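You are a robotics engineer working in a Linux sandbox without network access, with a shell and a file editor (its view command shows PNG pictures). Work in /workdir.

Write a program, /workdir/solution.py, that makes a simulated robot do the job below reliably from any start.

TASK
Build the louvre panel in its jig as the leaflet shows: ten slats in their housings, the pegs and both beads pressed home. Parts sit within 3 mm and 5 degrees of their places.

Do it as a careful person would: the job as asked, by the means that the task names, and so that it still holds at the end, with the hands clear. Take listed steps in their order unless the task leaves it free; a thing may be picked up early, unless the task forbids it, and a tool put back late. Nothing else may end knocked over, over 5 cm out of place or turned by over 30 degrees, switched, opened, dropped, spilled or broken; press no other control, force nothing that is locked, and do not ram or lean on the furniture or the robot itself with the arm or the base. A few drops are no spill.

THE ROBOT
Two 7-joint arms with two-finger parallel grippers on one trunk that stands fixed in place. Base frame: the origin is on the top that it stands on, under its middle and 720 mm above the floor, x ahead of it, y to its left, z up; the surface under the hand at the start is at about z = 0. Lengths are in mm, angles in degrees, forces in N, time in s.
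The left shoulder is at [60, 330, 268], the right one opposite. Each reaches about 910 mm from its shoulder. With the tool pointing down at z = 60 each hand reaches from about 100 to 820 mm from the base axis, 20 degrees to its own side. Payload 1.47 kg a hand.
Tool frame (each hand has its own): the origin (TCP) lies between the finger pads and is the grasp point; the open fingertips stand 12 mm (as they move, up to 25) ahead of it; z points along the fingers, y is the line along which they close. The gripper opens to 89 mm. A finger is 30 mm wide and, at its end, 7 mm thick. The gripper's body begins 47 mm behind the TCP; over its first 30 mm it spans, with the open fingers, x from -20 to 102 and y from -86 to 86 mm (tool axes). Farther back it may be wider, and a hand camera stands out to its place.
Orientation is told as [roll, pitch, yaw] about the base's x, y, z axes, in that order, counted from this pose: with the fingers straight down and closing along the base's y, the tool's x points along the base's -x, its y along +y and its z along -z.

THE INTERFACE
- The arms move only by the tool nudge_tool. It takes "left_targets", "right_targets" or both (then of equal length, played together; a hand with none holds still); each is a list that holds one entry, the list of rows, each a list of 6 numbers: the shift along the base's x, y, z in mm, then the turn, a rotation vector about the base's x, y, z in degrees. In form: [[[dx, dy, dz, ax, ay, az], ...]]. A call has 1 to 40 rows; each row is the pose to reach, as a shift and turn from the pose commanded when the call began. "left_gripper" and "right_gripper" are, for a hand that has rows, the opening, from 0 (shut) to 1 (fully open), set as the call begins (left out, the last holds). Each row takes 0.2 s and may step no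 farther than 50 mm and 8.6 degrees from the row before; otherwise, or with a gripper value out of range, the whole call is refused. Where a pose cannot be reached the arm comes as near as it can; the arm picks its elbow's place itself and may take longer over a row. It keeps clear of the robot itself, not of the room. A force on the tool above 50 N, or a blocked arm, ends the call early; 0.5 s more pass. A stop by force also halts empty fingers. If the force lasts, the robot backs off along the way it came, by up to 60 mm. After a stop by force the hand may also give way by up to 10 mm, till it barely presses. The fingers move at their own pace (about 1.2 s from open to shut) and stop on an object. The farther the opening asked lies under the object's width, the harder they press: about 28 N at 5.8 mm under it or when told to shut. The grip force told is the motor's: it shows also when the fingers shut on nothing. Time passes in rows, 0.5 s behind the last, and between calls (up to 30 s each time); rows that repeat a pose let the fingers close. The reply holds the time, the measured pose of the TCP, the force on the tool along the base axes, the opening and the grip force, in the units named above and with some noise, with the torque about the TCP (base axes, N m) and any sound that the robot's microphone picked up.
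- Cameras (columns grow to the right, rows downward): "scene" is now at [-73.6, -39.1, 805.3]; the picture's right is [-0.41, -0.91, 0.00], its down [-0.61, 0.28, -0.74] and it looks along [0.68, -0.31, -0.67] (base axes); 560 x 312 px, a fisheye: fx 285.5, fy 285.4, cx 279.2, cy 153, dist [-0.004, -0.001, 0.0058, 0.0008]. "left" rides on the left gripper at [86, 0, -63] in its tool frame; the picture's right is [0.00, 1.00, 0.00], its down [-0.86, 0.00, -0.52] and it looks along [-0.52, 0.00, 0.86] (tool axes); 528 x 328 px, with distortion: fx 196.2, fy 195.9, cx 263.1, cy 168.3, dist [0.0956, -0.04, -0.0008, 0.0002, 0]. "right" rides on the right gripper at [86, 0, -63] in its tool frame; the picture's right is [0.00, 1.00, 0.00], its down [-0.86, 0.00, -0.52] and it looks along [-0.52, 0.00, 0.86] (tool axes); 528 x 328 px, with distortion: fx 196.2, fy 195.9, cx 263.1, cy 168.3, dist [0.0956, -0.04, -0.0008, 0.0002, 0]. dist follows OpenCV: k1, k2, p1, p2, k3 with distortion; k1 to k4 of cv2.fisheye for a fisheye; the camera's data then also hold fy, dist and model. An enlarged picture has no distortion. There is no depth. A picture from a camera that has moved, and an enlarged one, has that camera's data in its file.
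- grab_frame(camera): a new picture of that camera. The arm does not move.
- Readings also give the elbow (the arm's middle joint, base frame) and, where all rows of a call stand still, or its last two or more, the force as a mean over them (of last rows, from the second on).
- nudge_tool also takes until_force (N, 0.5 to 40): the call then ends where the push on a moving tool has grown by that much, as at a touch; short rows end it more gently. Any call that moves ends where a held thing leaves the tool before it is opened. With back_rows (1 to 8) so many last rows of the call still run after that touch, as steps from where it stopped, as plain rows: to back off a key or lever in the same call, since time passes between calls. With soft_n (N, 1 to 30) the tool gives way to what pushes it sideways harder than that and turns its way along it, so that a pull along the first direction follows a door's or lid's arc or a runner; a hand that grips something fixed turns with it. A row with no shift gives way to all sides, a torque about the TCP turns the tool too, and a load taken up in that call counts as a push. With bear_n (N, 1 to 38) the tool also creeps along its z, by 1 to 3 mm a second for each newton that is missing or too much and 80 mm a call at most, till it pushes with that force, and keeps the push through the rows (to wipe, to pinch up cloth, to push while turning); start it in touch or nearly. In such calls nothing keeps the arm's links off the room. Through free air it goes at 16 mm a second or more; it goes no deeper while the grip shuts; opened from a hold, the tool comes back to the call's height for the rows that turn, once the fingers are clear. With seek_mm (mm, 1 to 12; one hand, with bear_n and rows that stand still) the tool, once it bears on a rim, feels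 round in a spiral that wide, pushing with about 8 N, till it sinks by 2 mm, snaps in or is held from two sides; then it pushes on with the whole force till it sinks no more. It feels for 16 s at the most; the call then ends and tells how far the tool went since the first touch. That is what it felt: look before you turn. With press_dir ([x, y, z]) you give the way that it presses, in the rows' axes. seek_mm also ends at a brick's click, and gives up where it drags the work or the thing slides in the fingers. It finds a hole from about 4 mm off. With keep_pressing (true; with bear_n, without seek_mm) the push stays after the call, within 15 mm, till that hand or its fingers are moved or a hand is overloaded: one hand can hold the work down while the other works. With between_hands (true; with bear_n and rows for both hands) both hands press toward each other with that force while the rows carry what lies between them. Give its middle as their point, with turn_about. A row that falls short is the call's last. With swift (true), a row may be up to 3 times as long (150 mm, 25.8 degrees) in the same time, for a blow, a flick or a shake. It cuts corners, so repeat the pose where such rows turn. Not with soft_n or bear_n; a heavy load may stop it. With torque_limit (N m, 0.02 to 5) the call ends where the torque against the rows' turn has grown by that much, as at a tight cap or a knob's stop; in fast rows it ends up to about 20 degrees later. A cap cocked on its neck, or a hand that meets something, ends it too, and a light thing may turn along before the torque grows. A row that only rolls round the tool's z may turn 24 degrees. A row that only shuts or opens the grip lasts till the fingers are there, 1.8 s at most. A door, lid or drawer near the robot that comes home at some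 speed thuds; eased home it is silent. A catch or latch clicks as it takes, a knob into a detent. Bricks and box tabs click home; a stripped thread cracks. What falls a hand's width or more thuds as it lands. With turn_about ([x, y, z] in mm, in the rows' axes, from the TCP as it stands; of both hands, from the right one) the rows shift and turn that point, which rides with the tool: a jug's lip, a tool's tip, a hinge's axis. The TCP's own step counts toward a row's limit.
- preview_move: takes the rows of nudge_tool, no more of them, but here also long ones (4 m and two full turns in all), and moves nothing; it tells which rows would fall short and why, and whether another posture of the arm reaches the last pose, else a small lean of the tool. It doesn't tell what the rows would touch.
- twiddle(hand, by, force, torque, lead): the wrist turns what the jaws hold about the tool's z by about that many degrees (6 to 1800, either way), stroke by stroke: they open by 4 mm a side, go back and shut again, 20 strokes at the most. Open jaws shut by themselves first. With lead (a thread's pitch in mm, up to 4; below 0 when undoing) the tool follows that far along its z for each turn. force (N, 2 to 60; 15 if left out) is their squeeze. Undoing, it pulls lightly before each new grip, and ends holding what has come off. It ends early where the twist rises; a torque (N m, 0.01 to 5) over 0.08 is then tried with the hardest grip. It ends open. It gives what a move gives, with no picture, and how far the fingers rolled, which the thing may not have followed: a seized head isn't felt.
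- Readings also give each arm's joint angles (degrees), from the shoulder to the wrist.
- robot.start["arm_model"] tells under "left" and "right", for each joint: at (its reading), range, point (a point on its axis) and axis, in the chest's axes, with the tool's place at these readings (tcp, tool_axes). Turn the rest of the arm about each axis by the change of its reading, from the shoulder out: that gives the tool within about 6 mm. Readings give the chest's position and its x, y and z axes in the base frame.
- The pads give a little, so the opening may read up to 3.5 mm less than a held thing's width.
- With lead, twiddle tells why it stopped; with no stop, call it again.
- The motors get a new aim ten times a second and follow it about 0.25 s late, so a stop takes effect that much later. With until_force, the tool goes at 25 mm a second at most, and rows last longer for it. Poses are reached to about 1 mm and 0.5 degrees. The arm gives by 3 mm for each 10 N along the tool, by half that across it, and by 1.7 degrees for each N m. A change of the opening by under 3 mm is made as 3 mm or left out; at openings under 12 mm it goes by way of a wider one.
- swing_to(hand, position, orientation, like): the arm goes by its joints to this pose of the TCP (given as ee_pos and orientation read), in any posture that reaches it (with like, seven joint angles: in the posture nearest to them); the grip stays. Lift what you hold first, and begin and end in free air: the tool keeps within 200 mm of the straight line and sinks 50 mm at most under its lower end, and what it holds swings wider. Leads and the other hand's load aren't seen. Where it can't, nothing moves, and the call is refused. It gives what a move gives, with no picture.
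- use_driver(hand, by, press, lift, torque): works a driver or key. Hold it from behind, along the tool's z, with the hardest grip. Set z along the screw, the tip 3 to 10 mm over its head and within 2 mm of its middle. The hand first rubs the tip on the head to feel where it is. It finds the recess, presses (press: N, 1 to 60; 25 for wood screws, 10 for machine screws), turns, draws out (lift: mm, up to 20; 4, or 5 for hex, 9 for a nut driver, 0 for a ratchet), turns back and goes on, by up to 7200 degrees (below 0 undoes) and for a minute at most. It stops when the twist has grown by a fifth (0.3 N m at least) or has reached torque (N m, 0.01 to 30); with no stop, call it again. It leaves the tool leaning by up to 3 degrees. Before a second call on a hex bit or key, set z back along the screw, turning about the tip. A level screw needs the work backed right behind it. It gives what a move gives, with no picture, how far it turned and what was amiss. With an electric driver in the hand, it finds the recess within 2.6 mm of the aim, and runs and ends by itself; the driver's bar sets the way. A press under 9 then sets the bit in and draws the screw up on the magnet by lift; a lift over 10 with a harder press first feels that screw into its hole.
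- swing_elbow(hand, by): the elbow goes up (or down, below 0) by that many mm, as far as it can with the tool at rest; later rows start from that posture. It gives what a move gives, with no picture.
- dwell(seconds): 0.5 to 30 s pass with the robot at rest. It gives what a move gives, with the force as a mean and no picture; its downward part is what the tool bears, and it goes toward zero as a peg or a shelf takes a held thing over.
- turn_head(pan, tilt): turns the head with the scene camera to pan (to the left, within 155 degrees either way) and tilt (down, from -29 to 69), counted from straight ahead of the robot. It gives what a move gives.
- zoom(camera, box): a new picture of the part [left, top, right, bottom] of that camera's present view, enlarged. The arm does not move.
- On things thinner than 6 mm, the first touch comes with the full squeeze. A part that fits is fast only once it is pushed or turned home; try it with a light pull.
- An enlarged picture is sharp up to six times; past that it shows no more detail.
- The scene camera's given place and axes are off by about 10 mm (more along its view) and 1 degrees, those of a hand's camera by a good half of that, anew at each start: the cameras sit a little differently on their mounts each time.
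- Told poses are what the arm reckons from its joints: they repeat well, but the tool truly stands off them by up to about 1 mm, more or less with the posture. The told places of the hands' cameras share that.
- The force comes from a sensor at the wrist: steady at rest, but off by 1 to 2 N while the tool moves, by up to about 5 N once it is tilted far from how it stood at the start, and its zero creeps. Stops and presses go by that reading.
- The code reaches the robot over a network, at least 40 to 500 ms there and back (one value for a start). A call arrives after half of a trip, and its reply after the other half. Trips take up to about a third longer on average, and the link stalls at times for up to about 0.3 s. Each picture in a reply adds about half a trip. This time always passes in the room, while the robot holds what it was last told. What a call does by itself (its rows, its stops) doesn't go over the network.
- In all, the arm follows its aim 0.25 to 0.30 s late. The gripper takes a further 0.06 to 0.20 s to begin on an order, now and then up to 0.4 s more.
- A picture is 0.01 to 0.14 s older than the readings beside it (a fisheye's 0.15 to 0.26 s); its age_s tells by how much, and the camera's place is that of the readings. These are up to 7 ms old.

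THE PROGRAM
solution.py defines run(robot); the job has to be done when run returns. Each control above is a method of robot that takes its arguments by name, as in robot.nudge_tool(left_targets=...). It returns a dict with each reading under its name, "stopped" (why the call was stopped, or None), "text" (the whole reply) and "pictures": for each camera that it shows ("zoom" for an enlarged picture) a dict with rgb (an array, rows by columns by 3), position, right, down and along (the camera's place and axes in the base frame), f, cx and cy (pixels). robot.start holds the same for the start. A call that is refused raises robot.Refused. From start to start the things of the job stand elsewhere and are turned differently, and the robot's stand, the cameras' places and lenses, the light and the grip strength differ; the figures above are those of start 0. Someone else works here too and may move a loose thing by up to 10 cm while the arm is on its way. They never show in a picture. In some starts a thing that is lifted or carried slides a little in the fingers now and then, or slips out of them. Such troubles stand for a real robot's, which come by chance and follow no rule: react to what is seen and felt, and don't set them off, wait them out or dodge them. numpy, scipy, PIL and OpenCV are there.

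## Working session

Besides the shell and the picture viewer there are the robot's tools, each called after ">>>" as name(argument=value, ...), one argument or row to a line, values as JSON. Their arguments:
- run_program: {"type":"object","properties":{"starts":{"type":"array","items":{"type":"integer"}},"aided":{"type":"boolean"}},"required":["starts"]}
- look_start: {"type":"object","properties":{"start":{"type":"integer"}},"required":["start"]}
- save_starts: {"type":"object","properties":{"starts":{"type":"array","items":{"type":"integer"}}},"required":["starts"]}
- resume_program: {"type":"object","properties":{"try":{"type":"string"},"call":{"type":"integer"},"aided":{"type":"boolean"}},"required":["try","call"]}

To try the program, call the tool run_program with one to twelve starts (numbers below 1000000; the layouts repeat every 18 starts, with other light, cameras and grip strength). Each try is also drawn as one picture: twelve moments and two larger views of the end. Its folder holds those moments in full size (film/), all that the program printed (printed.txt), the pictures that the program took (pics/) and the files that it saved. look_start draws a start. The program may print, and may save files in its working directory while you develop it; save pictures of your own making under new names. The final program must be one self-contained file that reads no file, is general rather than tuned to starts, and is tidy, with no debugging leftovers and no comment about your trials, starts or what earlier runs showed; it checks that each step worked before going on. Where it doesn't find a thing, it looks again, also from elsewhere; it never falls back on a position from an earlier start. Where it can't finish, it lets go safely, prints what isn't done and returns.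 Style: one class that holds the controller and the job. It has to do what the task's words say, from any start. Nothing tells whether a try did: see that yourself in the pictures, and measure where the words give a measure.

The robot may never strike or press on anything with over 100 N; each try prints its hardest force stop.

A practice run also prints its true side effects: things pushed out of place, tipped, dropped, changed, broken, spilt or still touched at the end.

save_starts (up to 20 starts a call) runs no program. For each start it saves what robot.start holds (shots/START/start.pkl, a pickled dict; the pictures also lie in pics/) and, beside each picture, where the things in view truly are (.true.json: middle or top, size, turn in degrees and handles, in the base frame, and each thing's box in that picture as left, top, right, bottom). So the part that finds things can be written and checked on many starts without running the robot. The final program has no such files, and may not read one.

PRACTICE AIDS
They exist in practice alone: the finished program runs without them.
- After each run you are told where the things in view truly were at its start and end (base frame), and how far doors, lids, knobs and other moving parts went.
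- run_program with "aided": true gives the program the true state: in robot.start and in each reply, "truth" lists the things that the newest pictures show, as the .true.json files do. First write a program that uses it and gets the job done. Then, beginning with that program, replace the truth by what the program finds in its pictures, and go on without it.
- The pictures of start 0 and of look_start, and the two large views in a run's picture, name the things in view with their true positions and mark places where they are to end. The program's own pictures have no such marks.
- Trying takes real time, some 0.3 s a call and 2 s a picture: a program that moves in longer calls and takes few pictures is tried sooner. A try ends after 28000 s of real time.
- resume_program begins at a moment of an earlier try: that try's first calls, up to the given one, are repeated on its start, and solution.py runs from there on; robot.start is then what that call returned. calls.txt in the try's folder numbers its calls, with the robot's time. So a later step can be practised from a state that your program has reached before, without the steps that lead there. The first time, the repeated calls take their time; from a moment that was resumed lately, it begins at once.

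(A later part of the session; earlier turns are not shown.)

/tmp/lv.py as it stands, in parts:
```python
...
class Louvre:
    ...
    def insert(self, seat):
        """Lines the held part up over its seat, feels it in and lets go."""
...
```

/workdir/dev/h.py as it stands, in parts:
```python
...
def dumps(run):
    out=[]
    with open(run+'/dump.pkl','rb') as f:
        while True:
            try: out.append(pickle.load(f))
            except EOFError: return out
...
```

```bash
cd /workdir; cat src/e_plan.py src/f_job.py
```

```text
    # Planning

    def ways_to_pick(self, part):
        """The holds with which the part can be taken from where it lies, each as a chain of one with its cost."""
        form, world, chains = part.shape, solid(self.known(part)), []
        tools = part.pose @ np.array([g.pose for g in form.grips])
        for hand in OTHER:
            costs = np.where(leaning(tools) < 50, strain(hand, tools) + (leaning(tools) / 20) ** 2, np.inf)
            for g, tool, cost in zip(form.grips, tools, costs):
                if cost < np.inf:
                    shut = gap(tool @ gripper(g.width), world)
                    tight, opening = min((cramp(min(shut, gap(swept(tool, g.width + spare), world))) + extra, g.width + spare)
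                                         for spare, extra in ((18, 0), (10, 2)))
                    hold = Record(hand=hand, part=part, pose=g.pose, width=g.width, opening=opening)
                    chains.append((cost + g.cost + tight, [hold]))
        return [chain for chain in chains if chain[0] < np.inf]

    def way_to_seat(self, hold, seat, world):
        """The cost of seating a part from this hold, the part's pose in the seat's frame and how short to let go."""
        tools = self.jig.pose @ seat.pose @ seat.shape.alike @ hold.pose
        way = self.jig.pose[:3, :3] @ seat.way
        costs = np.where(tools[:, :3, 2] @ way < -0.75, strain(hold.hand, tools), np.inf)
        options = [(np.inf, 0, 0)]
        for i in np.argsort(costs)[:6]:
            for extra, short in enumerate(seat.shorts if costs[i] < min(options)[0] else ()):
                boxes = np.concatenate([frame(short * way) @ tools[i] @ gripper(width) for width in (hold.width, seat.opening)])
                options.append((costs[i] + 2 * extra + cramp(gap(boxes, world)), i, short))
        cost, i, short = min(options)
        return cost, seat.shape.alike[i], short

    def way_to_meet(self, giver, taker):
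        """The cost of passing a part from one hold to another, and the part's pose for that."""
        room = gap(swept(giver.pose, giver.width, [0]), swept(taker.pose, taker.width + 14, (0, 25)))
        if room > 2:
            room = min(room, gap(swept(giver.pose, giver.width + 14, (0, 25)), swept(taker.pose, taker.width, [0])))
        if room <= 2:
            return np.inf, None
        across = unit((backed(giver.pose, 200) - backed(taker.pose, 200))[:3, 3]) * np.sign(SHOULDERS[giver.hand][1])
        ahead = unit(np.cross(across, 0.01 * (X + 2 * Y + 3 * Z) - giver.pose[:3, 2] - taker.pose[:3, 2]))
        middle = frame((giver.pose + taker.pose)[:3, 3] / 2)
        middle[:3, :3] = np.c_[ahead, across, np.cross(ahead, across)]
        poses = frame(self.jig.pose[0, 3] * X) @ MEETINGS @ inv(middle)
        costs = sum(strain(h.hand, poses @ h.pose) + (leaning(poses @ h.pose) / 50) ** 2 for h in (giver, taker))
        costs += strain(taker.hand, backed(poses @ taker.pose, 100)) / 2
        return costs.min() + cramp(room - 2), poses[costs.argmin()]

    def plan(self, part, seat):
        """The cheapest chain of holds from where the part is into the seat, with at most two changes of hands."""
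        world, seating, best = solid(self.known(part)), {}, (np.inf, [])

        def to_seat(hold):
            key = hold.hand, id(hold.pose)
            if key not in seating:
                seating[key] = self.way_to_seat(hold, seat, world)[0]
            return seating[key]

        chains = [(0, [self.hold])] if self.hold else self.ways_to_pick(part)
        for changes_left, breadth in ((2, 24), (1, 40), (0, 0)):
            best = min([best] + [(cost + to_seat(holds[-1]), holds) for cost, holds in chains], key=lambda chain: chain[0])
            chains = sorted((chain for chain in chains if chain[0] + 20 < best[0]), key=lambda chain: chain[0])
            longer = []
            for hand, g in product(OTHER, part.shape.grips):
                hold = Record(hand=OTHER[hand], part=part, pose=g.pose, width=g.width, opening=g.width + 14)
                givers = [chain for chain in chains if chain[1][-1].hand == hand][:breadth]
                if givers and (changes_left > 1 or to_seat(hold) < np.inf):
                    longer.append(min(((cost + 15 + g.cost + self.way_to_meet(holds[-1], hold)[0], holds + [hold])
                                       for cost, holds in givers), key=lambda chain: chain[0]))
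            chains = [chain for chain in longer if chain[0] < np.inf]
        return best[1]

    # Finding

    def put_jig(self, pose):
        for thing in [self.jig, *self.bench]:
            thing.pose = pose

    def set_up(self):
        """Finds the jig, learns from it how each camera sits on its hand, and takes stock of the parts."""
        for hand in OTHER:
            self.travel(hand, PARKS[hand], FULLY_OPEN)
        for x, y in product((500, 440, 560), (-130, 130, -330, 330)):
            views, found = self.look_down(x, y), Record(shape=LOADED_JIG, pose=None)
            if self.search(found, views, box((250, 750), (-700, 700), (14, 22))):
                if self.align([found], views, (10, 10, 10, 1, 1, 3), (6, 4, 2, 1, 0.5)) > 0.5:
                    self.put_jig(frame(found.pose[:3, 3] * (1, 1, 0), turn_of(found.pose) * Z))
                    self.parts = [Record(shape=form, pose=self.jig.pose @ pose, seat=None) for form, pose in SUPPLY]
                    if all(self.calibrate(hand) for hand in sorted(OTHER, key=lambda hand: hand != views[0].hand)):
                        self.take_stock(self.survey(), self.jig.pose @ TABLE)
                        return
                    self.put_jig(None)
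                    self.parts = []
        raise RuntimeError('the jig was not found')

    def calibrate(self, hand):
        """Fits the hand camera's mount to views of the jig from several sides; returns whether that worked."""
        views = []
        for offset, height, yaw in (((-40, 0, 0), 150, 80), ((0, 0, 0), 190, 0), ((-40, 0, 0), 150, -80), ((-40, 0, 0), 260, 0)):
            views += self.look_at(hand, apply(self.jig.pose, offset), height, yaw)
        self.mount[hand] = np.eye(4)
        group = [self.jig, Record(shape=HINGE_STILE, pose=self.jig.pose @ HINGE_SEAT)]
        score = self.align(group, views, (20, 20, 0.01, 0.01, 0.01, 3), (10, 6, 4, 2, 1, 0.5, 0.5), mount=hand)
        self.put_jig(self.jig.pose)
        self.parts[0].pose = group[1].pose
        for part, (_, pose) in zip(self.parts, SUPPLY):
            part.pose = self.jig.pose @ pose
        self.balance(views)
        return score > self.FOUND

    def survey(self):
        """Wide views of the whole table."""
        places = apply(self.jig.pose, [(-20, 380, 0), (40, 250, 0), (-20, 40, 0), (40, -130, 0), (-20, -300, 0), (40, -430, 0)])
        return [view for x, y, _ in places for view in self.look_down(x, y)]

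    def take_stock(self, views, region):
        """Checks the loose parts that the views should show, and searches the region for those that are missing."""
        for part in self.loose():
            if part.pose is not None:
                ends = apply(part.pose, np.outer(SIDES, part.shape.half * X))
                if any(self.project(view, ends)[1].all() for view in views):
                    if self.align([part], views, (3, 3, 1, 1, 1, 2), (2, 1, 0.5)) < (0.2 if part.shape is PEG else self.SEEN):
                        self.lose(part)
        for part in self.loose():
            if part.pose is None:
                places = [part.last] + [self.jig.pose @ pose for form, pose in SUPPLY + [(s.shape, s.pose) for s in SEATS] if form is part.shape]
                hints = [pose for pose in places if not any(same(part.shape, pose, t.pose, 15, 30) for t in self.known() if t.shape is part.shape)]
                if self.search(part, views, region, hints) < self.FOUND:
                    part.pose = None

    def find(self, part):
        """Looks for a lost part: round its last place, then over the whole table, then closely from place to place."""
        part.sought = True
        grid = apply(self.jig.pose, [(x, y, 20) for y in range(-450, 451, 180) for x in (-90, 110)])
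        last = part.last[:3, 3] * (1, 1, 0) + 20 * Z
        for point in [last, None, *grid[np.argsort(norm(grid - last, axis=1))]]:
            if point is None:
                self.take_stock(self.survey(), self.jig.pose @ TABLE)
            else:
                height = 130 + part.shape.half.max() / 2
                views = [view for yaw in (-80, 0, 80) for view in self.look_at(nearer(point), point, height, yaw)]
                self.take_stock(views, frame(point * (1, 1, 0)) @ box((-300, 300), (-300, 300), (-5, 100)))
            if part.pose is not None:
                return
        print(f'A {part.shape.name} is nowhere to be seen.')

    def track_frame(self, views, point):
        """Fits the jig with what is built into it to the views."""
        group = [self.jig] + [part for part in self.parts if part.seat]
        score = self.align(group, views, (2, 2, 0.01, 0.01, 0.01, 0.4), (2, 1, 0.5), frame(point))
        self.put_jig(self.jig.pose)
        return score

    def track_load(self, views):
        """Measures how the held part sits in the fingers."""
        part, tool = self.hold.part, self.tool(self.hold.hand)
        score = self.refit(part, views, (3, 0.3, 1.5, 0.3, 3, 0.3), tool @ frame(18 * Z), IN_FINGERS)
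        self.hold.pose = inv(part.pose) @ tool
        if score < self.SEEN:
            raise RuntimeError(f'the {part.shape.name} does not sit in the fingers as it should')

    def closely(self, part):
        """The points of a part that call for an enlarged picture."""
        return [part.pose[:3, 3]] if part.shape is PEG else []

    # Handling

    def close_on(self, hold):
        """Shuts the fingers and checks that they have the part."""
        self.move(hold.hand, opening=0)
        if abs(self.width(hold.hand) - hold.width) > 3:
            self.move(hold.hand, opening=hold.opening)
            self.move(hold.hand, backed(self.aim[hold.hand], 50), step=10)
            return False
        return True

    def pick(self, hold):
        """Takes a lying part, unless the close views show that it needs another plan."""
        hand, part, planned, views = hold.hand, hold.part, hold.part.pose, []
        for distance in (110, 45):
            self.travel(hand, backed(part.pose @ hold.pose, distance), hold.opening)
            newest = self.see(hand, *self.closely(part))
            views += newest
            self.refit(part, views, (4, 3, 1.5, 2, 1.5, 3), part.pose, LENGTHWISE[25:26] if part.shape is PEG else LENGTHWISE)
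            if self.agreement([part], newest) < self.SEEN:
                self.lose(part)
                raise RuntimeError(f'the {part.shape.name} is not where it was')
            if not same(part.shape, part.pose, planned, 8, 10):
                return
        goal, world = part.pose @ hold.pose, solid(self.known(part))
        self.move(hand, backed(goal, 35), step=10)
        grounded = gap(goal @ gripper(hold.width), world) < 2
        if self.move(hand, backed(goal, -2 * grounded), step=2.5, until_force=4):
            if (inv(goal) @ self.tool(hand))[2, 3] < -3:
                self.lose(part)
                raise RuntimeError(f'the fingers met something above the {part.shape.name}')
            self.move(hand, backed(self.aim[hand], 0.7))
        if not self.close_on(hold):
            self.lose(part)
            raise RuntimeError(f'the fingers missed the {part.shape.name}')
        self.hold = Record(**{**vars(hold), 'pose': hold.pose @ frame((inv(goal) @ self.tool(hand))[2, 3] * Z)})
        self.shift(hand, 36 * (-goal[:3, 2] if part.shape is SLAT else Z), step=9)
        self.track_load(self.see(hand, *self.closely(part)))

    def hand_over(self, taker):
        """Passes the held part to the other hand."""
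        giver, part, hand = self.hold, self.hold.part, taker.hand
        pose, world = self.way_to_meet(giver, taker)[1], solid(self.known(part))
        boxes = np.concatenate([part.shape.boxes, swept(giver.pose, giver.width, [0]), swept(taker.pose, taker.opening, (0, 100))])
        while gap(pose @ boxes, world) < 18:
            pose = frame(10 * Z) @ pose
        self.travel(giver.hand, pose @ giver.pose)
        self.track_load(self.see(giver.hand, *self.closely(part)))
        if self.way_to_meet(giver, taker)[0] == np.inf:
            return
        self.travel(hand, backed(part.pose @ taker.pose, 100), taker.opening)
        self.move(hand, backed(part.pose @ taker.pose, 40), step=10)
        views = self.see(hand, *self.closely(part))
        score = self.align([part], views, (2, 2, 2, 1, 1, 1))
        goal = part.pose @ taker.pose
        self.move(hand, backed(goal, 40))
        reached = score > self.SEEN and not self.move(hand, goal, step=2.5, until_force=4)
        if not (reached and self.close_on(taker)):
            self.move(hand, backed(goal, 100), step=15)
            self.park(hand)
            raise RuntimeError(f'the {hand} hand could not take the {part.shape.name} over')
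        self.hold = taker
        self.move(giver.hand, opening=giver.width + 14)
        self.move(giver.hand, backed(self.aim[giver.hand], 100), step=12)
        self.park(giver.hand)
        self.track_load(self.see(hand, *self.closely(part)))

    def release(self, opening, way):
        """Lets go of the held part and draws the hand back."""
        hand, self.hold = self.hold.hand, None
        self.move(hand, opening=opening)
        self.shift(hand, 55 * way, step=10)

    def lay_down(self):
        """Puts the held part on the nearest free spot that is safely on the table."""
        hold, world, options = self.hold, solid(self.known(self.hold.part)), []
        tool = self.aim[hold.hand]
        for x, y, yaw in product(range(-110, 161, 30), range(-420, 421, 30), (90, 180, 270)):
            goal = pointing(apply(self.jig.pose, (x, y, 0)), yaw)
            boxes = goal @ np.concatenate([gripper(hold.width + 14), inv(hold.pose) @ hold.part.shape.boxes])
            up = frame((50 - (boxes[:, 2, 3] - abs(boxes[:, 2, :3]).sum(1)).min()) * Z)
            room = gap(frame(-25 * Z) @ up @ boxes, world)
            built = abs(x) < 130 and abs(y) < 220 and any(part.seat and part.shape is SLAT for part in self.parts)
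            options.append((strain(hold.hand, up @ goal) - 5 * min(room, 9) + 50 * built + norm((goal - tool)[:3, 3]) / 50, up @ goal))
        self.travel(hold.hand, frame(15 * Z) @ min(options, key=lambda option: option[0])[1])
        self.shift(hold.hand, -55 * Z, step=2.5, until_force=3)
        self.release(hold.width + 14, Z)
        self.lose(hold.part)

    def insert(self, seat):
        """Lines the held part up over its seat, feels it in and lets go."""
        hold, part, hand = self.hold, self.hold.part, self.hold.hand
        way = self.jig.pose[:3, :3] @ seat.way
        _, turn, short = self.way_to_seat(hold, seat, solid(self.known(part)))

        def tool_at(distance):
            return frame(distance * way) @ self.jig.pose @ seat.pose @ turn @ hold.pose

        def remaining():
            return (self.tool(hand) - tool_at(short))[:3, 3] @ way

        self.travel(hand, tool_at(seat.hover + 20))
        for distance in (seat.hover + 20, seat.hover):
            self.move(hand, tool_at(distance), step=7)
            views = self.see(hand, *self.closely(part))
            self.track_load(views)
            if self.track_frame(views, tool_at(0)[:3, 3]) < self.SEEN:
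                raise RuntimeError('the frame is not where it was')
            cost, checked, short = self.way_to_seat(hold, seat, solid(self.known(part)))
            if cost == np.inf or checked[:3, :3].ravel() @ turn[:3, :3].ravel() < 0 and part.shape is not PEG:
                return
        self.move(hand, tool_at(seat.hover))
        self.move(hand, tool_at(short - 2), step=2, until_force=5)
        if remaining() > 2.5:
            self.move(hand, rest=10, bear_n=10, seek_mm=3, press_dir=(-way).tolist())
            if remaining() < 4:
                self.move(hand, tool_at(short + 0.5), step=1, until_force=4)
        if remaining() > 4:
            self.shift(hand, (seat.hover + 30) * way, step=7)
            raise RuntimeError('it does not go in')
        self.release(seat.opening, way)
        self.check_seat(part, seat, hand)

    def proud(self, part, seat):
        """How far the part stands out of the seat; infinite if it hasn't entered it."""
        home, way = self.jig.pose @ seat.pose, self.jig.pose[:3, :3] @ seat.way
        out = (part.pose - home)[:3, 3] @ way
        entered = out < seat.play and same(part.shape, frame(-out * way) @ part.pose, home, 3, 10 if seat.play > 10 else 3)
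        return out if entered else np.inf

    def check_seat(self, part, seat, hand):
        """Measures a part that should be in the seat."""
        home = self.jig.pose @ seat.pose
        views = self.look_at(hand, home[:3, 3], 70 + part.shape.half.max() / 2, zoom=self.closely(part))
        self.track_frame(views, home[:3, 3])
        axes = frame(home[:3, 3], np.degrees(np.cross(Z, seat.way)) * np.pi / 4 / np.sin(np.pi / 4))
        part.pose = self.jig.pose @ seat.pose
        if self.refit(part, views, (1, 1, 4, 1, 1, 1), axes, IN_SEAT) < self.SEEN:
            self.lose(part)
            raise RuntimeError(f'the {part.shape.name} is not in its place')

    def press(self, part, seat, force):
        """Presses on the part's middle with shut fingers; returns the hand that did it."""
        way = self.jig.pose[:3, :3] @ seat.way
        top = part.pose[:3, 3] + way * (21 if part.shape is PEG else part.shape.half[2])
        lean = unit(np.cross(Z, way)) * np.degrees(np.arccos(way[2]))
        tools = [(hand, backed(pointing(top, yaw, lean), tip_reach(0))) for hand in OTHER
                 for yaw in ((0, 180) if part.shape is SLAT else (90, 180, 270))]
        hand, tool = min(tools, key=lambda option: strain(*option))
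        self.travel(hand, backed(tool, 40), 0)
        self.move(hand, backed(tool, 12), step=10)
        if self.move(hand, backed(tool, -self.proud(part, seat) - 4), step=2, until_force=3):
            self.move(hand, rest=20, bear_n=force, soft_n=2)
        self.shift(hand, 75 * way, step=15)
        return hand

    def drive_home(self, part, seat):
        """Finishes a part that has entered its seat."""
        if seat.snap:
            snaps = self.snaps
            hand = self.press(part, seat, seat.snap)
            if self.snaps == snaps:
                self.check_seat(part, seat, hand)
                raise RuntimeError('it did not snap in')
        elif self.proud(part, seat) > 2:
            self.check_seat(part, seat, self.press(part, seat, 6))
            if self.proud(part, seat) > 2:
                raise RuntimeError('it is not home')
        part.pose, part.seat = self.jig.pose @ seat.pose, seat

    # The job

    def advance(self, seat):
        """Takes the next step towards filling the seat."""
        if self.hold:
            holds = self.plan(self.hold.part, seat)
            if not holds:
                return self.lay_down()
            return self.hand_over(holds[1]) if len(holds) > 1 else self.insert(seat)
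        parts = self.loose(seat.shape)
        for part in parts:
            if part.pose is None and not part.sought:
                return self.find(part)
        parts = [part for part in parts if part.pose is not None]
        for part in parts:
            if self.proud(part, seat) < np.inf:
                return self.drive_home(part, seat)
        home = self.jig.pose @ seat.pose
        for part in sorted(parts, key=lambda part: norm((part.pose - home)[:3, 3]) - 20 * part.pose[2, 3]):
            if part.shape is PEG:
                part.pose = along(apply(part.pose, [[0 * X, X + 1e-3 * Y]]))[0]
            holds = self.plan(part, seat)
            if holds:
                return self.pick(holds[0])
        for part in self.loose(seat.shape):
            part.sought = False
            if part.pose is not None:
                self.lose(part)
        raise RuntimeError(f'no {seat.shape.name} can be taken')

    def fill(self, seat):
        """Works on the seat till it is filled or too much has gone wrong; returns whether it is filled."""
        troubles = 0
        for _ in range(40):
            try:
                self.advance(seat)
            except (RuntimeError, self.robot.Refused) as trouble:
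                print(f'{seat.name}: {trouble}')
                troubles += 1
                if self.hold and troubles % 3 == 0:
                    with suppress(RuntimeError, self.robot.Refused):
                        self.lay_down()
            if self.filled(seat) or troubles == 9:
                break
        return self.filled(seat)

    def build(self):
        try:
            self.set_up()
            all(self.fill(seat) for seat in SEATS)
        except (RuntimeError, self.robot.Refused) as trouble:
            print(f'Stopped: {trouble}')
        with suppress(RuntimeError, self.robot.Refused):
            if self.hold:
                self.lay_down()
            for hand in OTHER:
                self.park(hand)
        missing = [seat.name for seat in SEATS if not self.filled(seat)]
        print('Not done: ' + ', '.join(missing) if missing else 'The panel is built.')


def run(robot):
    Louvre(robot).build()
```

```bash
cd /workdir; cat dev/z_log.py dev/z_probe1.py dev/h.py dev/v1.py dev/aided1.py
```

```text
# ---- development only ----
import sys, time, functools, traceback, pickle
np.set_printoptions(precision=1, suppress=True, linewidth=220)
_depth = [0]
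def _six(T): return np.r_[T[:3, 3], turn_of(T)]
def _say(*a): print(' ' * _depth[0] + ' '.join(str(x) for x in a), file=_LOG)
def _true(self, part):
    ts = [t for t in getattr(self, '_truth', []) if part.shape.name.split()[-1] in t['name'] and (('hinge' in t['name']) == ('hinge' in part.shape.name))]
    if not ts or part.pose is None: return ''
    t = min(ts, key=lambda t: norm(np.array(t['centre']) - part.pose[:3, 3]))
    return 'err %s yaw %s tilt %s' % (part.pose[:3, 3] - t['centre'], t.get('yaw'), t.get('tilt'))
def _desc(x):
    if isinstance(x, Record):
        if hasattr(x, 'hand') and hasattr(x, 'part'): return '%s grip %s w%.0f o%.0f of %s' % (x.hand, _six(x.pose @ DOWN), x.width, x.opening, _desc(x.part))
        if hasattr(x, 'hover'): return x.name
        if hasattr(x, 'shape'): return '%s@%s' % (x.shape.name, None if x.pose is None else _six(x.pose))
        return '.'
    if isinstance(x, list): return '[%d]' % len(x)
    if isinstance(x, np.ndarray): return str(_six(x)) if x.shape == (4, 4) else (str(x) if x.size < 7 else '..')
    if isinstance(x, float): return '%.2f' % x
    return str(x)
def _wrap(name, before=True, after=None):
    f = getattr(Louvre, name)
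    @functools.wraps(f)
    def g(self, *a, **k):
        if before: _say('>', name, *map(_desc, a), 't=%.0f' % self.reading['clock'])
        _depth[0] += 1; t0 = time.process_time()
        try: r = f(self, *a, **k)
        except RuntimeError as e:
            if before: _say('!!', name, e)
            raise
        finally: _depth[0] -= 1
        if after: after(self, r, time.process_time() - t0, *a, **k)
        return r
    setattr(Louvre, name, g)
for _n in ('pick', 'hand_over', 'insert', 'lay_down', 'press', 'find', 'fill'): _wrap(_n)
_wrap('calibrate', True, lambda s, r, t, h: _say('mount', r, _six(s.mount[h]), 'jig', _six(s.jig.pose), 'cast', s.cast[h] * 100))
_wrap('search', False, lambda s, r, t, p, v, *a: _say('search %.2f' % r, _desc(p), _true(s, p) if p.shape is not LOADED_JIG else '', '%.1fs' % t))
_wrap('refit', False, lambda s, r, t, p, v, *a: _say('refit %.2f last %.2f' % (r, s.agreement([p], v[-1:])), _desc(p), _true(s, p), '#%d' % s._calls))
_wrap('track_load', False, lambda s, r, t, v: _say(' held', _six(s.hold.pose @ DOWN)))
_wrap('track_frame', False, lambda s, r, t, *a: _say('frame %.2f' % r, np.round(_six(s.jig.pose)[[0, 1, 5]], 2).tolist()))
_wrap('take_stock', False, lambda s, r, t, v, reg: _say('stock', ' '.join('%s:%s' % (p.shape.name[:4], '-' if p.pose is None else '%.2f' % s.agreement([p], v)) for p in s.loose()), '%.1fs' % t))
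_wrap('plan', False, lambda s, r, t, p, seat: (len(r) != 1 or t > 2) and _say('plan', _desc(p), '%.1fs' % t, *['\n      %s %s w%.0f' % (h.hand, _six(h.pose @ DOWN), h.width) for h in r]))
_wrap('check_seat', False, lambda s, r, t, p, seat, h: _say('proud %.1f' % s.proud(p, seat)))
def _called(s, r, t, control, **k):
    s._calls = getattr(s, '_calls', 0) + 1
    if r.get('truth') is not None and control == 'grab_frame': s._truth = r['truth']
    if control == 'nudge_tool':
        h = 'left' if 'left_targets' in k else 'right'
        J = np.round(r[h + '_joint angles']).astype(int)
        extra = [l for l in r['text'].split('\n') if not l.startswith(('left', 'right', 'chest', 'head', 'clock', 'stopped'))]
        opts = {a: b for a, b in k.items() if a in ('until_force', 'bear_n', 'seek_mm')}
        if opts or r['stopped'] or extra or J[1] > 49 or J[5] < 12 or abs(J[6]) > 165 or k.get(h + '_gripper') == 0:
            _say('.', '#%d' % s._calls, h[0], opts or '', r[h + '_ee_pos'], 'F', r[h + '_contact_force'], 'w', r[h + '_grip_width'], 'J', J.tolist(),
                 (r['stopped'] or '').replace('stopped in ', '').replace('the force on the tool changed by as much as was asked', 'TOUCH')[:70], extra or '')
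_wrap('call', False, _called)
_pics = [0]
def _made(s, r, t, *a): r.index = _pics[0]; _pics[0] += 1
_wrap('make_view', False, _made)
_FORMS = [HINGE_STILE, STILE, RAIL, SLAT, BEAD, PEG]
def _dumping(name):
    f = getattr(Louvre, name)
    def g(self, part, views, *a, **k):
        if self.parts and any(part is p for p in self.parts):
            with open('dump.pkl', 'ab') as out:
                pickle.dump(dict(name=name, call=self._calls, mount=self.mount, cast=self.cast, jig=self.jig.pose, part=[p is part for p in self.parts].index(True),
                                 parts=[(p.pose, p.seat and p.seat.name) for p in self.parts], views=[(v.hand, v.index, v.gripper.astype(np.float32)) for v in views],
                                 args=[x if np.size(x) < 2000 else None for x in a], truth=getattr(self, '_truth', None), held=bool(self.hold)), out)
        return f(self, part, views, *a, **k)
    setattr(Louvre, name, g)
_dumping('search'); _dumping('refit')
def run(robot):
    global _LOG
    _LOG = open('log.txt', 'w', buffering=1)
    L = Louvre(robot)
    try: _main(L)
    except Exception:
        traceback.print_exc(file=_LOG); print(traceback.format_exc()[-600:])
    _say('END t=%.0f calls %d cpu %.0f' % (L.reading['clock'], L._calls, time.process_time()))
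def _main(L): L.build()
def _main(L):
    L.set_up()
    p = L.loose(PEG)[1]; p.pose = L.jig.pose @ SUPPLY[-3][1]
    hold = Record(hand='right', part=p, pose=PEG.grips[0].pose, width=12.6, opening=30)
    hold.pose = inv(p.pose) @ pointing(p.pose[:3, 3] + 35.5 * Z)
    L.travel('right', backed(p.pose @ hold.pose, 45), 30); L.move('right', p.pose @ hold.pose, step=5); L.close_on(hold); L.hold = hold
    L.shift('right', 60 * Z, step=10)
    L.travel('right', pointing((500, -20, 150), 180, (0, 0, 0)))
    c = p.pose[:3, 3]
    for yaw in (180,):
        T = pointing(c, yaw, (-60, 0, 0))
        L.move('left', backed(T, 160), backed(T, 70)); L.see('left', c); L.see('right', c)
        _say('peg', c, _true(L, p))
    L.move('left', backed(T, 160)); L.move('left', PARKS['left'])
    L.travel('right', pointing((607.8, -576.3, 160.4), 180))
    _say(L.reading['right_joint angles'], L.reading['right_elbow'])
    for place, yaw in (((480, 0, 330), 215), ((330, 120, 400), 235), ((540, -150, 300), 195)):
        L.move('left', pointing(place, yaw) @ frame(turn=-35 * Y)); L.see('left', (140, -290, 280))
        _say(L.reading['left_joint angles'])
    L.call('turn_head', pan=-55, tilt=65); L.call('grab_frame', camera='scene')
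    L.call('turn_head', pan=55, tilt=65); L.call('grab_frame', camera='scene')
import sys,os,glob,json,pickle,time
import numpy as np
from PIL import Image
np.set_printoptions(precision=2,suppress=True,linewidth=200)
src=''.join(open(f).read() for f in sorted(glob.glob('/workdir/src/[a-y]_*.py')))
open('/tmp/lv.py','w').write(src); sys.path.insert(0,'/tmp')
from lv import *
CAM=np.eye(4); CAM[:3,:3]=np.array([[0,1,0],[-.856,0,-.517],[-.517,0,.856]]).T; CAM[:3,3]=[86,0,-63]
def loadpic(f):
    d=json.load(open(f[:-4]+'.json')); d={k:(np.array(v) if isinstance(v,list) else v) for k,v in d.items()}
    d['rgb']=np.array(Image.open(f).convert('RGB')); return d
def loadview(L,f,hand=None,opening=88.8):
    p=loadpic(f); T=frame(p['position']); T[:3,:3]=np.c_[p['right'],p['down'],p['along']]
    v=L.make_view(hand or ('left' if 'left' in os.path.basename(f) else 'right'),p,T@inv(CAM),opening); v.file=f; return v
def overlay(L,view,things,scale=2,crop=None,colors=((255,0,255),(0,0,255),(255,0,0),(0,200,0))):
    im=cv2.resize(view.image.clip(0,255).astype(np.uint8),None,fx=scale,fy=scale,interpolation=cv2.INTER_CUBIC)
    al=[]
    for i,(t,e) in enumerate(zip(things,L.visible(things,view))):
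        if not len(e): continue
        P=apply(t.pose,e[:,0]); W=e[:,1]@t.pose[:3,:3].T
        a=(L.project(view,P-W*.7)[0]+.5)*scale-.5; b=(L.project(view,P+W*.7)[0]+.5)*scale-.5; al.append(a)
        for p,q in zip(a,b): cv2.line(im,tuple((p*16).astype(int)),tuple((q*16).astype(int)),colors[i%len(colors)],1,cv2.LINE_AA,4)
    if crop is not None and al:
        al=np.concatenate(al); lo=np.maximum(al.min(0)-crop,0).astype(int); hi=(al.max(0)+crop).astype(int); im=im[lo[1]:hi[1],lo[0]:hi[0]]
    return im
def sheet(ims,out,W=1600):
    rows=[];cur=[];w=0
    for im in ims:
        if im.shape[1]>W: im=cv2.resize(im,None,fx=W/im.shape[1],fy=W/im.shape[1],interpolation=cv2.INTER_AREA)
        if w+im.shape[1]>W: rows.append(cur);cur=[];w=0
        cur.append(im);w+=im.shape[1]+2
    rows.append(cur); H=sum(max(i.shape[0] for i in r)+2 for r in rows); S=np.zeros((H,W,3),np.uint8); y=0
    for r in rows:
        x=0
        for im in r: S[y:y+im.shape[0],x:x+im.shape[1]]=im[:,:W-x]; x+=im.shape[1]+2
        y+=max(i.shape[0] for i in r)+2
    Image.fromarray(S).save(out)
def six(T): return np.r_[T[:3,3],turn_of(T)]
def nominalF(start):
    k=start%18; return np.array([497,-127,0.])+{4:[0,-100,0],17:[0,-100,0],14:[0,-50,0],10:[-50,250,0]}.get(k,[0,0,0])

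def dumps(run):
    out=[]
    with open(run+'/dump.pkl','rb') as f:
        while True:
            try: out.append(pickle.load(f))
            except EOFError: return out
def restore(run,d):
    class R: start=pickle.load(open('/workdir/shots/1/start.pkl','rb'))
    L=Louvre(R); L.put_jig(d['jig']); L.mount=d['mount']; L.cast=d['cast']
    L.parts=[Record(shape=f,pose=p,seat=next((s for s in SEATS if s.name==n),None)) for (f,_),(p,n) in zip(SUPPLY,d['parts'])]
    fs=sorted((f for f in glob.glob(run+'/pics/*.png') if not os.path.basename(f).startswith('000_')),key=lambda f:int(os.path.basename(f).split('_')[0]))
    vs=[]
    for h,i,g in d['views']:
        v=L.make_view(h,loadpic(fs[i])); v.gripper=g.astype(float); v.file=fs[i]; vs.append(v)
    return L,L.parts[d['part']],vs
from h import *
run=sys.argv[1]; D=dumps(run); ims=[]
for c in map(int,sys.argv[2:]):
    d=next(d for d in D if d['call']==c); L,p,vs=restore(run,d); v=vs[-1]
    s=L.project(v,p.pose[:3,3])[0].astype(int); r=130 if 'zoom' in v.file else 50
    x,y=np.clip(s-r,0,np.array(v.image.shape[1::-1])-2*r); k=130/r
    raw=cv2.resize(v.image.clip(0,255).astype(np.uint8),None,fx=k,fy=k,interpolation=cv2.INTER_CUBIC); ov=overlay(L,v,[p],k)
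    x,y=int(x*k),int(y*k); im=np.hstack([raw[y:y+260,x:x+260],ov[y:y+260,x:x+260]]).copy(); cv2.putText(im,str(c),(2,14),0,.5,(0,0,255),1); ims.append(im)
sheet(ims,'pics/v1.png',1570)
def run(robot):
    import sys; sys.stdout=open('log.txt','w',buffering=1)
    b=B(robot); seen={}
    print([ (h,robot.start[h+'_ee_pos'],robot.start[h+'_joint angles']) for h in('left','right')])
    def look(h):
        r=b.shot(h); return r['truth']
    def things(t,n): return [x for x in t if n in x['name']]
    def near(t,n,p):
        c=[x for x in things(t,n) if 'hinge' not in x['name']]
        if n in('peg','slat') and not any(np.linalg.norm(np.array(x['centre'])[:2]-p[:2])<20 for x in c): return None
        return min(c,key=lambda x:np.linalg.norm(np.array(x['centre'])[:2]-p[:2])) if c else None
    def short(x): return x and (x['name'],x['centre'],x.get('yaw'),x.get('tilt'))
    park={'left':tool([350,480,300],180),'right':tool([350,-480,300],180)}
    b.go('left',park['left'],grip=88.8)
    allt=[]
    for y in(-600,-400,-200,0):
        b.go('right',tool([470,y,300],180,[0,-25,0]),grip=88.8); allt+=look('right')
    sl=things(robot.start['truth']+allt,'slat')
    F=np.array([max(t['centre'][0] for t in sl)-110,min(t['centre'][1] for t in sl)-245,0.]); print('F',F)
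    def calib(h):
        for yaw,d,z in((180,[0,0],190),(90,[-30,-40],150),(270,[-30,40],150),(180,[-60,-100],130),(180,[-60,100],130)):
            b.go(h,tool(F+[d[0],d[1],z],yaw)); look(h)
        yaw=40 if h=='left' else 320
        b.go(h,tool(F+[0,0,190],yaw)); look(h)
        b.go(h,tool(F+[0,0,190],180))
    calib('right')
    b.go('right',park['right'])
    for y in(400,200,0):
        b.go('left',tool([470,y,300],180,[0,-25,0])); look('left')
    calib('left')
    b.go('left',park['left'])
    def lost(r,tag):
        if r['stopped'] and 'left the tool' in r['stopped']:
            print('!!LOST',tag,r['stopped']); t=look(h); b.by(h,[0,0,120],grip=60); print('!!',[short(x) for x in look(h) if tag in x['name']]); return True
    def natural(h,p,yaw):
        az=np.degrees(np.arctan2(p[1]-(330 if h=='left' else -330),p[0]-60))
        return yaw if abs((yaw-az)%360-180)<=90 else yaw+180
    def pick(h,name,guess,zoff,open_,lift=50):
        b.go(h,tool([guess[0],guess[1],170],180),grip=open_)
        t=near(look(h),name,np.array(guess,float)); print('PICK',short(t))
        if t is None and name=='peg': t=dict(name='peg',centre=[guess[0],guess[1],39],yaw=0,tilt=0)
        if t is None or t['tilt']>5: return None
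        for k in range(2):
            c=np.array(t['centre'],float); yaw=180 if name=='peg' else natural(h,c,t['yaw']-(0 if name=='bead' else 90) if name!='stile' else t['yaw'])
            b.go(h,tool(c+[0,0,zoff+45],yaw)); t2=near(look(h),name,c)
            if t2 is None or t2['centre']==t['centre']: break
            print('!!MOVED',short(t),short(t2)); t=t2
            if t['tilt']>5: return None
        b.go(h,tool(c+[0,0,zoff],yaw),step=15)
        r=b.go(h,grip=0,tag='grip',free=False)
        if r[h+'_grip_width']<3: print('!!MISSED'); b.by(h,[0,0,80],grip=open_); return None
        e=b.p(h)-c
        if lost(b.by(h,[0,0,lift],step=15,tag='lift'),name): return None
        return t,yaw,e
    def inhand(h,name,want):
        t=near(look(h),name,np.array(want,float))
        if t:
            d=np.array(t['centre'])-want
            print('!!SLID' if np.abs(d).max()>1.9 else 'inhand',name,d,t['yaw'],t['tilt'])
            return d
        return np.zeros(3)
    h='right'
    g=pick(h,'stile',F+[163,0,0],22,60,45)
    if g:
        yaw=g[1]+(90-g[0]['yaw']); C=F+[82,0,32]
        if not lost(b.go(h,tool(C+[0,0,22+45],yaw)),'stile') and not lost(b.go(h,tool(C+[0,0,22+20],yaw),step=15),'stile'):
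            d=inhand(h,'stile',C+[0,0,20]); b.by(h,[-d[0],-d[1],0])
            b.by(h,[0,0,-25],step=2,until_force=6,tag='place'); b.go(h,grip=50,free=False); b.by(h,[0,0,80])
    else: return
    for guess,sy in(([-30,-353],1),([-50,-440],-1)):
        g=pick(h,'rail',F+np.r_[guess,0],22,56,50)
        if not g: return
        C=F+[0,170*sy,32]
        if lost(b.go(h,tool(C+[0,0,22+50],180)),'rail') or lost(b.go(h,tool(C+[0,0,22+38],180),step=15),'rail'): return
        d=inhand(h,'rail',C+[0,0,38]); b.by(h,[-d[0],-d[1],0])
        b.by(h,[0,0,-42],step=2,until_force=6,tag='place'); b.go(h,grip=50,free=False); b.by(h,[0,0,80])
    for i,(sx,sy) in enumerate(((1,1),(-1,1),(1,-1),(-1,-1))):
        g=pick(h,'peg',F+[140,-332-36*i,0],35.5,26,45)
        if not g: continue
        C=F+[82*sx,170*sy,39]
        if lost(b.go(h,tool(C+[0,0,35.5+45],180)),'peg') or lost(b.go(h,tool(C+[0,0,35.5+35],180),step=15),'peg'): continue
        d=inhand(h,'peg',C+[0,0,35])
        b.by(h,[0,0,-24],step=2,until_force=5,tag='touch')
        b.go(h,hold=10,bear_n=10,seek_mm=3,tag='seek')
        b.go(h,grip=26,free=False); b.by(h,[0,0,60]); b.go(h)
        b.go(h,tool(C+[0,0,85],180),grip=0);b.go(h,tool(C+[0,0,65],180))
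        b.by(h,[0,0,-25],step=2,until_force=3,tag='touch')
        b.go(h,hold=20,bear_n=35,soft_n=2,tag='press')
        b.by(h,[0,0,70]); b.go(h)
    b.go(h,tool(F+[0,-200,200],180)); b.go(h,park[h]); h='left'
    u=np.array([0,1,1])/2**.5
    for n in range(10):
        if abs(b.s[h+'_joint angles'][2])>25: b.s=robot.swing_elbow(hand=h,by=40); b.rep(h,'swing')
        k=9-n; off=34.1
        g=pick(h,'slat',F+[110 if n>4 else -60,245+47*(n%5),0],off,20,50)
        if not g: continue
        C=F+[g[2][0],-126+28*k,33]; print('elbow',b.s[h+'_elbow']); TL=[-45,0,0]
        if lost(b.go(h,tool(C+u*(off+75),180,TL)),'slat') or lost(b.go(h,tool(C+u*(off+48),180,TL),step=10),'slat'): continue
        d=inhand(h,'slat',F+[0,-126+28*k,33]+u*48)
        b.go(h,tool(C+u*(off+(26 if n==0 else 15)),180,TL),step=2,until_force=5,tag='in')
        b.go(h,grip=11,tag='open',free=False)
        b.by(h,u*45,step=10)
        print('seated',short(near(look(h),'slat',C)))
        b.by(h,[0,30,50])
    b.go(h,park[h]); h='right'
    for y,x in((-236,77),(-290,-77)):
        g=pick(h,'bead',F+[25,y,0],26.1,42,60)
        if not g: continue
        C=F+[x,0,50]
        if lost(b.go(h,tool(C+[0,0,26+36],-90)),'bead') or lost(b.go(h,tool(C+[0,0,26+14],-90),step=15),'bead'): continue
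        d=inhand(h,'bead',C+[0,0,14])
        b.by(h,[0,0,-18],step=2,until_force=5,tag='touch')
        b.go(h,grip=42,tag='open',free=False); b.by(h,[0,0,50])
        b.go(h,tool(C+[0,0,50],-90),grip=0); b.by(h,[0,0,-28],step=2,until_force=3,tag='touch')
        b.go(h,hold=20,bear_n=36,soft_n=2,tag='press'); b.by(h,[0,0,70]); b.go(h)
    b.go(h,tool(F+[0,0,250],180)); print([short(x) for x in look(h)])
```

View /workdir/start0/pics/000_scene.png

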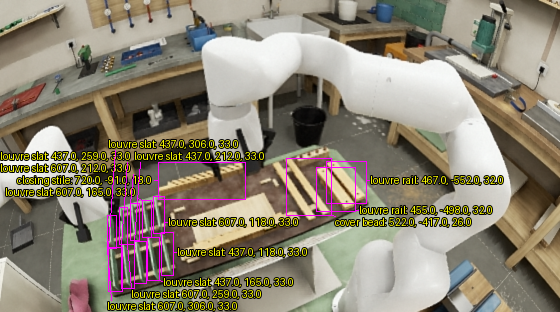

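```bash
cd /workdir; ls runs/023_start1/pics | tail -30; tail -20 runs/023_start1/log.txt; cat dev/mont.py
```

```text
045_right.json
045_right.png
047_right.json
047_right.png
051_right.json
051_right.png
062_left.json
062_left.png
063_zoom.json
063_zoom.png
064_right.json
064_right.png
065_zoom.json
065_zoom.png
072_left.json
072_left.png
073_zoom.json
073_zoom.png
075_left.json
075_left.png
076_zoom.json
076_zoom.png
079_left.json
079_left.png
080_zoom.json
080_zoom.png
082_scene.json
082_scene.png
084_scene.json
084_scene.png
search 0.60 jig@[ 502.3 -127.6   -3.7    0.1   -0.3   -0.4]  0.6s
> calibrate right t=16
mount True [ 0.3  4.9 -3.4 -0.1 -0.1 -0.1] jig [ 497.1 -127.3    0.    -0.     0.    -0.4] cast [-0.9 -3. ]
> calibrate left t=32
mount True [-4.6  2.5  6.7  0.5 -0.1 -0.5] jig [ 496.8 -126.6    0.    -0.     0.     0.2] cast [-2.4 -2. ]
 search 0.76 rail@[ 441.1 -574.9   30.9   -1.5   -0.    18.1] err [-0.9  1.1 -1.1] yaw 109.0 tilt 0 7.4s
stock hing:0.56 clos:0.49 rail:0.73 rail:0.76 bead:0.62 bead:0.64 slat:0.68 slat:0.60 slat:0.60 slat:0.69 slat:0.60 slat:0.62 slat:0.56 slat:0.65 slat:0.69 slat:0.59 peg:0.55 peg:0.52 peg:0.56 peg:0.61 8.1s
. #44 r  [638.2, -494.8, 74.3] F [0.0, -0.2, -0.1] w 12.9 J [1, 37, -21, 94, 16, 52, -26]  
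peg [500.5 -20.  114.5] err [-135.8  497.2   63.5] yaw 90.0 tilt 0
[-4.4, 31.0, -25.3, 89.2, 14.5, 63.2, -33.2] [248.9, -367.1, 495.0]
[17.4, 25.1, 9.9, 71.3, 26.3, 100.9, 63.2]
[9.7, -21.3, 3.2, 114.8, 34.0, 99.9, 69.5]
. #61 l  [488.8, -83.5, 322.9] F [-0.3, 1.3, -0.4] w 88.8 J [28, 56, 16, 21, 18, 119, 71]  
[28.2, 56.2, 16.2, 20.6, 18.2, 118.7, 70.9]
END t=128 calls 67 cpu 11
import sys,glob
from PIL import Image, ImageDraw
def mont(fs,out,cols=3,scale=1.0,label=True):
    ims=[Image.open(f).convert('RGB') for f in fs]
    w=int(max(i.width for i in ims)*scale); h=int(max(i.height for i in ims)*scale)
    rows=(len(ims)+cols-1)//cols
    W=Image.new('RGB',(w*cols,h*rows))
    for i,(f,im) in enumerate(zip(fs,ims)):
        im=im.resize((int(im.width*scale),int(im.height*scale)),Image.LANCZOS)
        if label: ImageDraw.Draw(im).text((3,3),f.split('/')[-1],fill=(255,0,255))
        W.paste(im,((i%cols)*w,(i//cols)*h))
    W.save(out)
if __name__=='__main__':
    mont(sys.argv[4:],sys.argv[1],int(sys.argv[2]),float(sys.argv[3]))
```

```bash
cd /workdir; python3 dev/mont.py pics/m.png 2 1.4 runs/023_start1/pics/062_left.png runs/023_start1/pics/063_zoom.png runs/023_start1/pics/064_right.png runs/023_start1/pics/065_zoom.png; cat runs/023_start1/pics/063_zoom.json; python3 - <<'E'
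import sys; sys.path.insert(0,'dev')
from h import *
for d in dumps('runs/022_start1'): print(d['name'],d['call'],d['part'],d['held'],len(d['views']), end=' | ')
E
```

```text
{"position": [590.7, 104.9, 187.5], "right": [-0.0041, -0.4792, 0.8777], "down": [-0.8621, 0.4464, 0.2398], "along": [-0.5067, -0.7556, -0.4149], "f": 689.9, "cx": 259.8, "cy": 149.9, "age_s": 0.087}search 40 3 False 6 | refit 42 1 False 1 | refit 44 1 False 2 | refit 49 1 True 1 | refit 52 1 True 1 | refit 54 1 True 1 | refit 60 1 False 1 | refit 63 2 False 1 | refit 66 2 False 2 | refit 71 2 True 1 | refit 74 2 True 1 | refit 76 2 True 1 | refit 84 2 False 1 | refit 87 3 False 1 | refit 90 3 False 2 | refit 95 3 True 1 | refit 98 3 True 1 | refit 100 3 True 1 | refit 108 3 False 1 | refit 112 16 False 2 | refit 115 16 False 4 | search 123 16 False 3 | refit 126 17 False 2 | refit 129 17 False 4 | refit 135 17 True 2 | refit 139 17 True 2 | refit 142 17 True 2 | refit 151 17 True 2 | refit 154 17 True 2 | refit 163 17 False 2 | refit 173 18 False 2 | refit 176 18 False 4 | search 183 18 False 3 | refit 186 19 False 2 | refit 189 19 False 4 | refit 195 19 True 2 | refit 199 19 True 2 | refit 202 19 True 2 | refit 211 19 False 2 | refit 221 18 False 2 | refit 224 18 False 4 | refit 230 18 True 2 | refit 234 18 True 2 | refit 237 18 True 2 | refit 245 18 True 2 | refit 248 18 True 2 | refit 257 18 False 2 | search 263 18 False 3 | search 278 18 False 6 | search 284 18 False 3 | search 291 18 False 3 | search 297 8 False 3 | search 297 16 False 3 | search 297 18 False 3 | search 304 16 False 3 | search 304 18 False 3 | search 311 8 False 3 | search 311 16 False 3 | search 311 18 False 3 | search 318 8 False 3 | search 318 16 False 3 | search 318 18 False 3 | search 327 8 False 3 | search 327 18 False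 3 | search 334 16 False 3 | search 334 18 False 3 | search 341 16 False 3 | search 341 18 False 3 | search 348 16 False 3 | search 348 18 False 3 | search 355 16 False 3 | search 355 18 False 3 | search 362 16 False 3 | search 362 18 False 3 | search 373 16 False 3 | search 373 18 False 3 | refit 376 16 False 2 | refit 379 16 False 4 | refit 385 16 True 2 | refit 389 16 True 2 | refit 392 16 True 2 | refit 399 16 False 2 | refit 402 16 False 2 | refit 405 16 False 4 | refit 411 16 True 2 | refit 415 16 True 2 | search 422 11 False 3 | search 422 16 False 3 | search 422 18 False 3 | search 439 11 False 6 | search 439 16 False 6 | search 439 18 False 6 | search 445 16 False 3 | search 445 18 False 3 | search 452 16 False 3 | search 452 18 False 3 | search 458 8 False 3 | search 458 16 False 3 | search 458 18 False 3 | search 465 16 False 3 | search 465 18 False 3 | search 472 8 False 3 | search 472 16 False 3 | search 472 18 False 3 | search 479 16 False 3 | search 479 18 False 3 | search 496 8 False 6 | search 496 16 False 6 | search 496 18 False 6 | search 502 16 False 3 | search 502 18 False 3 | search 508 16 False 3 | search 508 18 False 3 | search 515 16 False 3 | search 515 18 False 3 | search 521 8 False 3 | search 521 16 False 3 | search 521 18 False 3 | search 529 8 False 3 | search 529 16 False 3 | search 529 18 False 3 | search 536 8 False 3 | search 536 16 False 3 | search 536 18 False 3 | search 543 16 False 3 | search 543 18 False 3 | search 552 16 False 3 | search 552 18 False 3 | search 559 8 False 3 | search 559 16 False 3 | search 559 18 False 3 | search 566 16 False 3 | search 566 18 False 3 | search 572 16 False 3 | search 572 18 False 3 | search 578 16 False 3 | search 578 18 False 3 | search 588 16 False 3 | search 588 18 False 3 | search 605 16 False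 6 | search 605 18 False 6 | search 611 16 False 3 | search 611 18 False 3 | search 618 16 False 3 | search 618 18 False 3 | search 624 8 False 3 | search 624 16 False 3 | search 624 18 False 3 | search 631 16 False 3 | search 631 18 False 3 | search 637 8 False 3 | search 637 16 False 3 | search 637 18 False 3 | search 644 16 False 3 | search 644 18 False 3 | search 653 16 False 3 | search 653 18 False 3 | search 660 16 False 3 | search 660 18 False 3 | search 668 8 False 3 | search 668 16 False 3 | search 668 18 False 3 | search 675 16 False 3 | search 675 18 False 3 | search 681 16 False 3 | search 681 18 False 3 | search 687 16 False 3 | search 687 18 False 3 | search 697 16 False 3 | search 697 18 False 3 | search 712 16 False 6 | search 712 18 False 6 | search 719 16 False 3 | search 719 18 False 3 | search 726 16 False 3 | search 726 18 False 3 | search 733 8 False 3 | search 733 16 False 3 | search 733 18 False 3 | refit 737 16 False 2 | refit 740 16 False 4 | search 747 8 False 3 | search 747 16 False 3 | search 747 18 False 3 | search 764 16 False 6 | search 764 18 False 6 | search 771 16 False 3 | search 771 18 False 3 | search 778 16 False 3 | search 778 18 False 3 | search 793 16 False 6 | search 793 18 False 6 | search 799 16 False 3 | search 799 18 False 3 | search 805 16 False 3 | search 805 18 False 3 | search 812 16 False 3 | search 812 18 False 3 | search 818 8 False 3 | search 818 16 False 3 | search 818 18 False 3 | search 825 8 False 3 | search 825 16 False 3 | search 825 18 False 3 | search 832 8 False 3 | search 832 16 False 3 | search 832 18 False 3 | search 839 16 False 3 | search 839 18 False 3 | search 856 8 False 6 | search 856 16 False 6 | search 856 18 False 6 | search 862 16 False 3 | search 862 18 False 3 | search 869 16 False 3 | search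 869 18 False 3 | search 875 8 False 3 | search 875 16 False 3 | search 875 18 False 3 | search 882 16 False 3 | search 882 18 False 3 | search 888 8 False 3 | search 888 16 False 3 | search 888 18 False 3 | search 895 16 False 3 | search 895 18 False 3 | search 904 18 False 3 | search 911 16 False 3 | search 911 18 False 3 | search 919 8 False 3 | search 919 16 False 3 | search 919 18 False 3 | search 926 16 False 3 | search 926 18 False 3 | search 932 16 False 3 | search 932 18 False 3 | search 938 16 False 3 | search 938 18 False 3 | search 948 16 False 3 | search 948 18 False 3 | search 964 16 False 6 | search 964 18 False 6 | search 970 16 False 3 | search 970 18 False 3 | search 977 16 False 3 | search 977 18 False 3 | search 983 8 False 3 | search 983 16 False 3 | search 983 18 False 3 | search 990 16 False 3 | search 990 18 False 3 | search 997 8 False 3 | search 997 16 False 3 | search 997 18 False 3 | search 1004 16 False 3 | search 1004 18 False 3 | search 1020 8 False 6 | search 1020 16 False 6 | search 1020 18 False 6 | search 1026 16 False 3 | search 1026 18 False 3 | search 1033 16 False 3 | search 1033 18 False 3 | search 1039 8 False 3 | search 1039 16 False 3 | search 1039 18 False 3 | search 1046 16 False 3 | search 1046 18 False 3 | search 1053 8 False 3 | search 1053 16 False 3 | search 1053 18 False 3 | search 1061 16 False 3 | search 1061 18 False 3 | search 1070 16 False 3 | search 1070 18 False 3 | search 1077 16 False 3 | search 1077 18 False 3 | search 1085 8 False 3 | search 1085 16 False 3 | search 1085 18 False 3 | search 1092 16 False 3 | search 1092 18 False 3 | search 1098 16 False 3 | search 1098 18 False 3 | search 1104 16 False 3 | search 1104 18 False 3 | search 1114 16 False 3 | search 1114 18 False 3 | search 1130 16 False 6 | search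 1130 18 False 6 | search 1137 16 False 3 | search 1137 18 False 3 | search 1144 16 False 3 | search 1144 18 False 3 | search 1150 8 False 3 | search 1150 16 False 3 | search 1150 18 False 3 | search 1157 16 False 3 | search 1157 18 False 3 | search 1163 8 False 3 | search 1163 16 False 3 | search 1163 18 False 3 | search 1170 16 False 3 | search 1170 18 False 3 | search 1179 16 False 3 | search 1179 18 False 3 | search 1186 16 False 3 | search 1186 18 False 3 | search 1193 8 False 3 | search 1193 16 False 3 | search 1193 18 False 3 | search 1200 16 False 3 | search 1200 18 False 3 | search 1207 16 False 3 | search 1207 18 False 3 | search 1214 16 False 3 | search 1214 18 False 3 | refit 1219 16 False 2 | search 1226 16 False 3 | search 1226 18 False 3 | search 1242 16 False 6 | search 1242 18 False 6 | search 1249 16 False 3 | search 1249 18 False 3 | search 1260 16 False 3 | search 1260 18 False 3 | search 1267 16 False 3 | search 1267 18 False 3 | search 1278 16 False 3 | search 1278 18 False 3 | search 1286 16 False 3 | search 1286 18 False 3 | search 1295 8 False 3 | search 1295 16 False 3 | search 1295 18 False 3 | search 1302 16 False 3 | search 1302 18 False 3 | refit 1308 16 False 2 | 
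```

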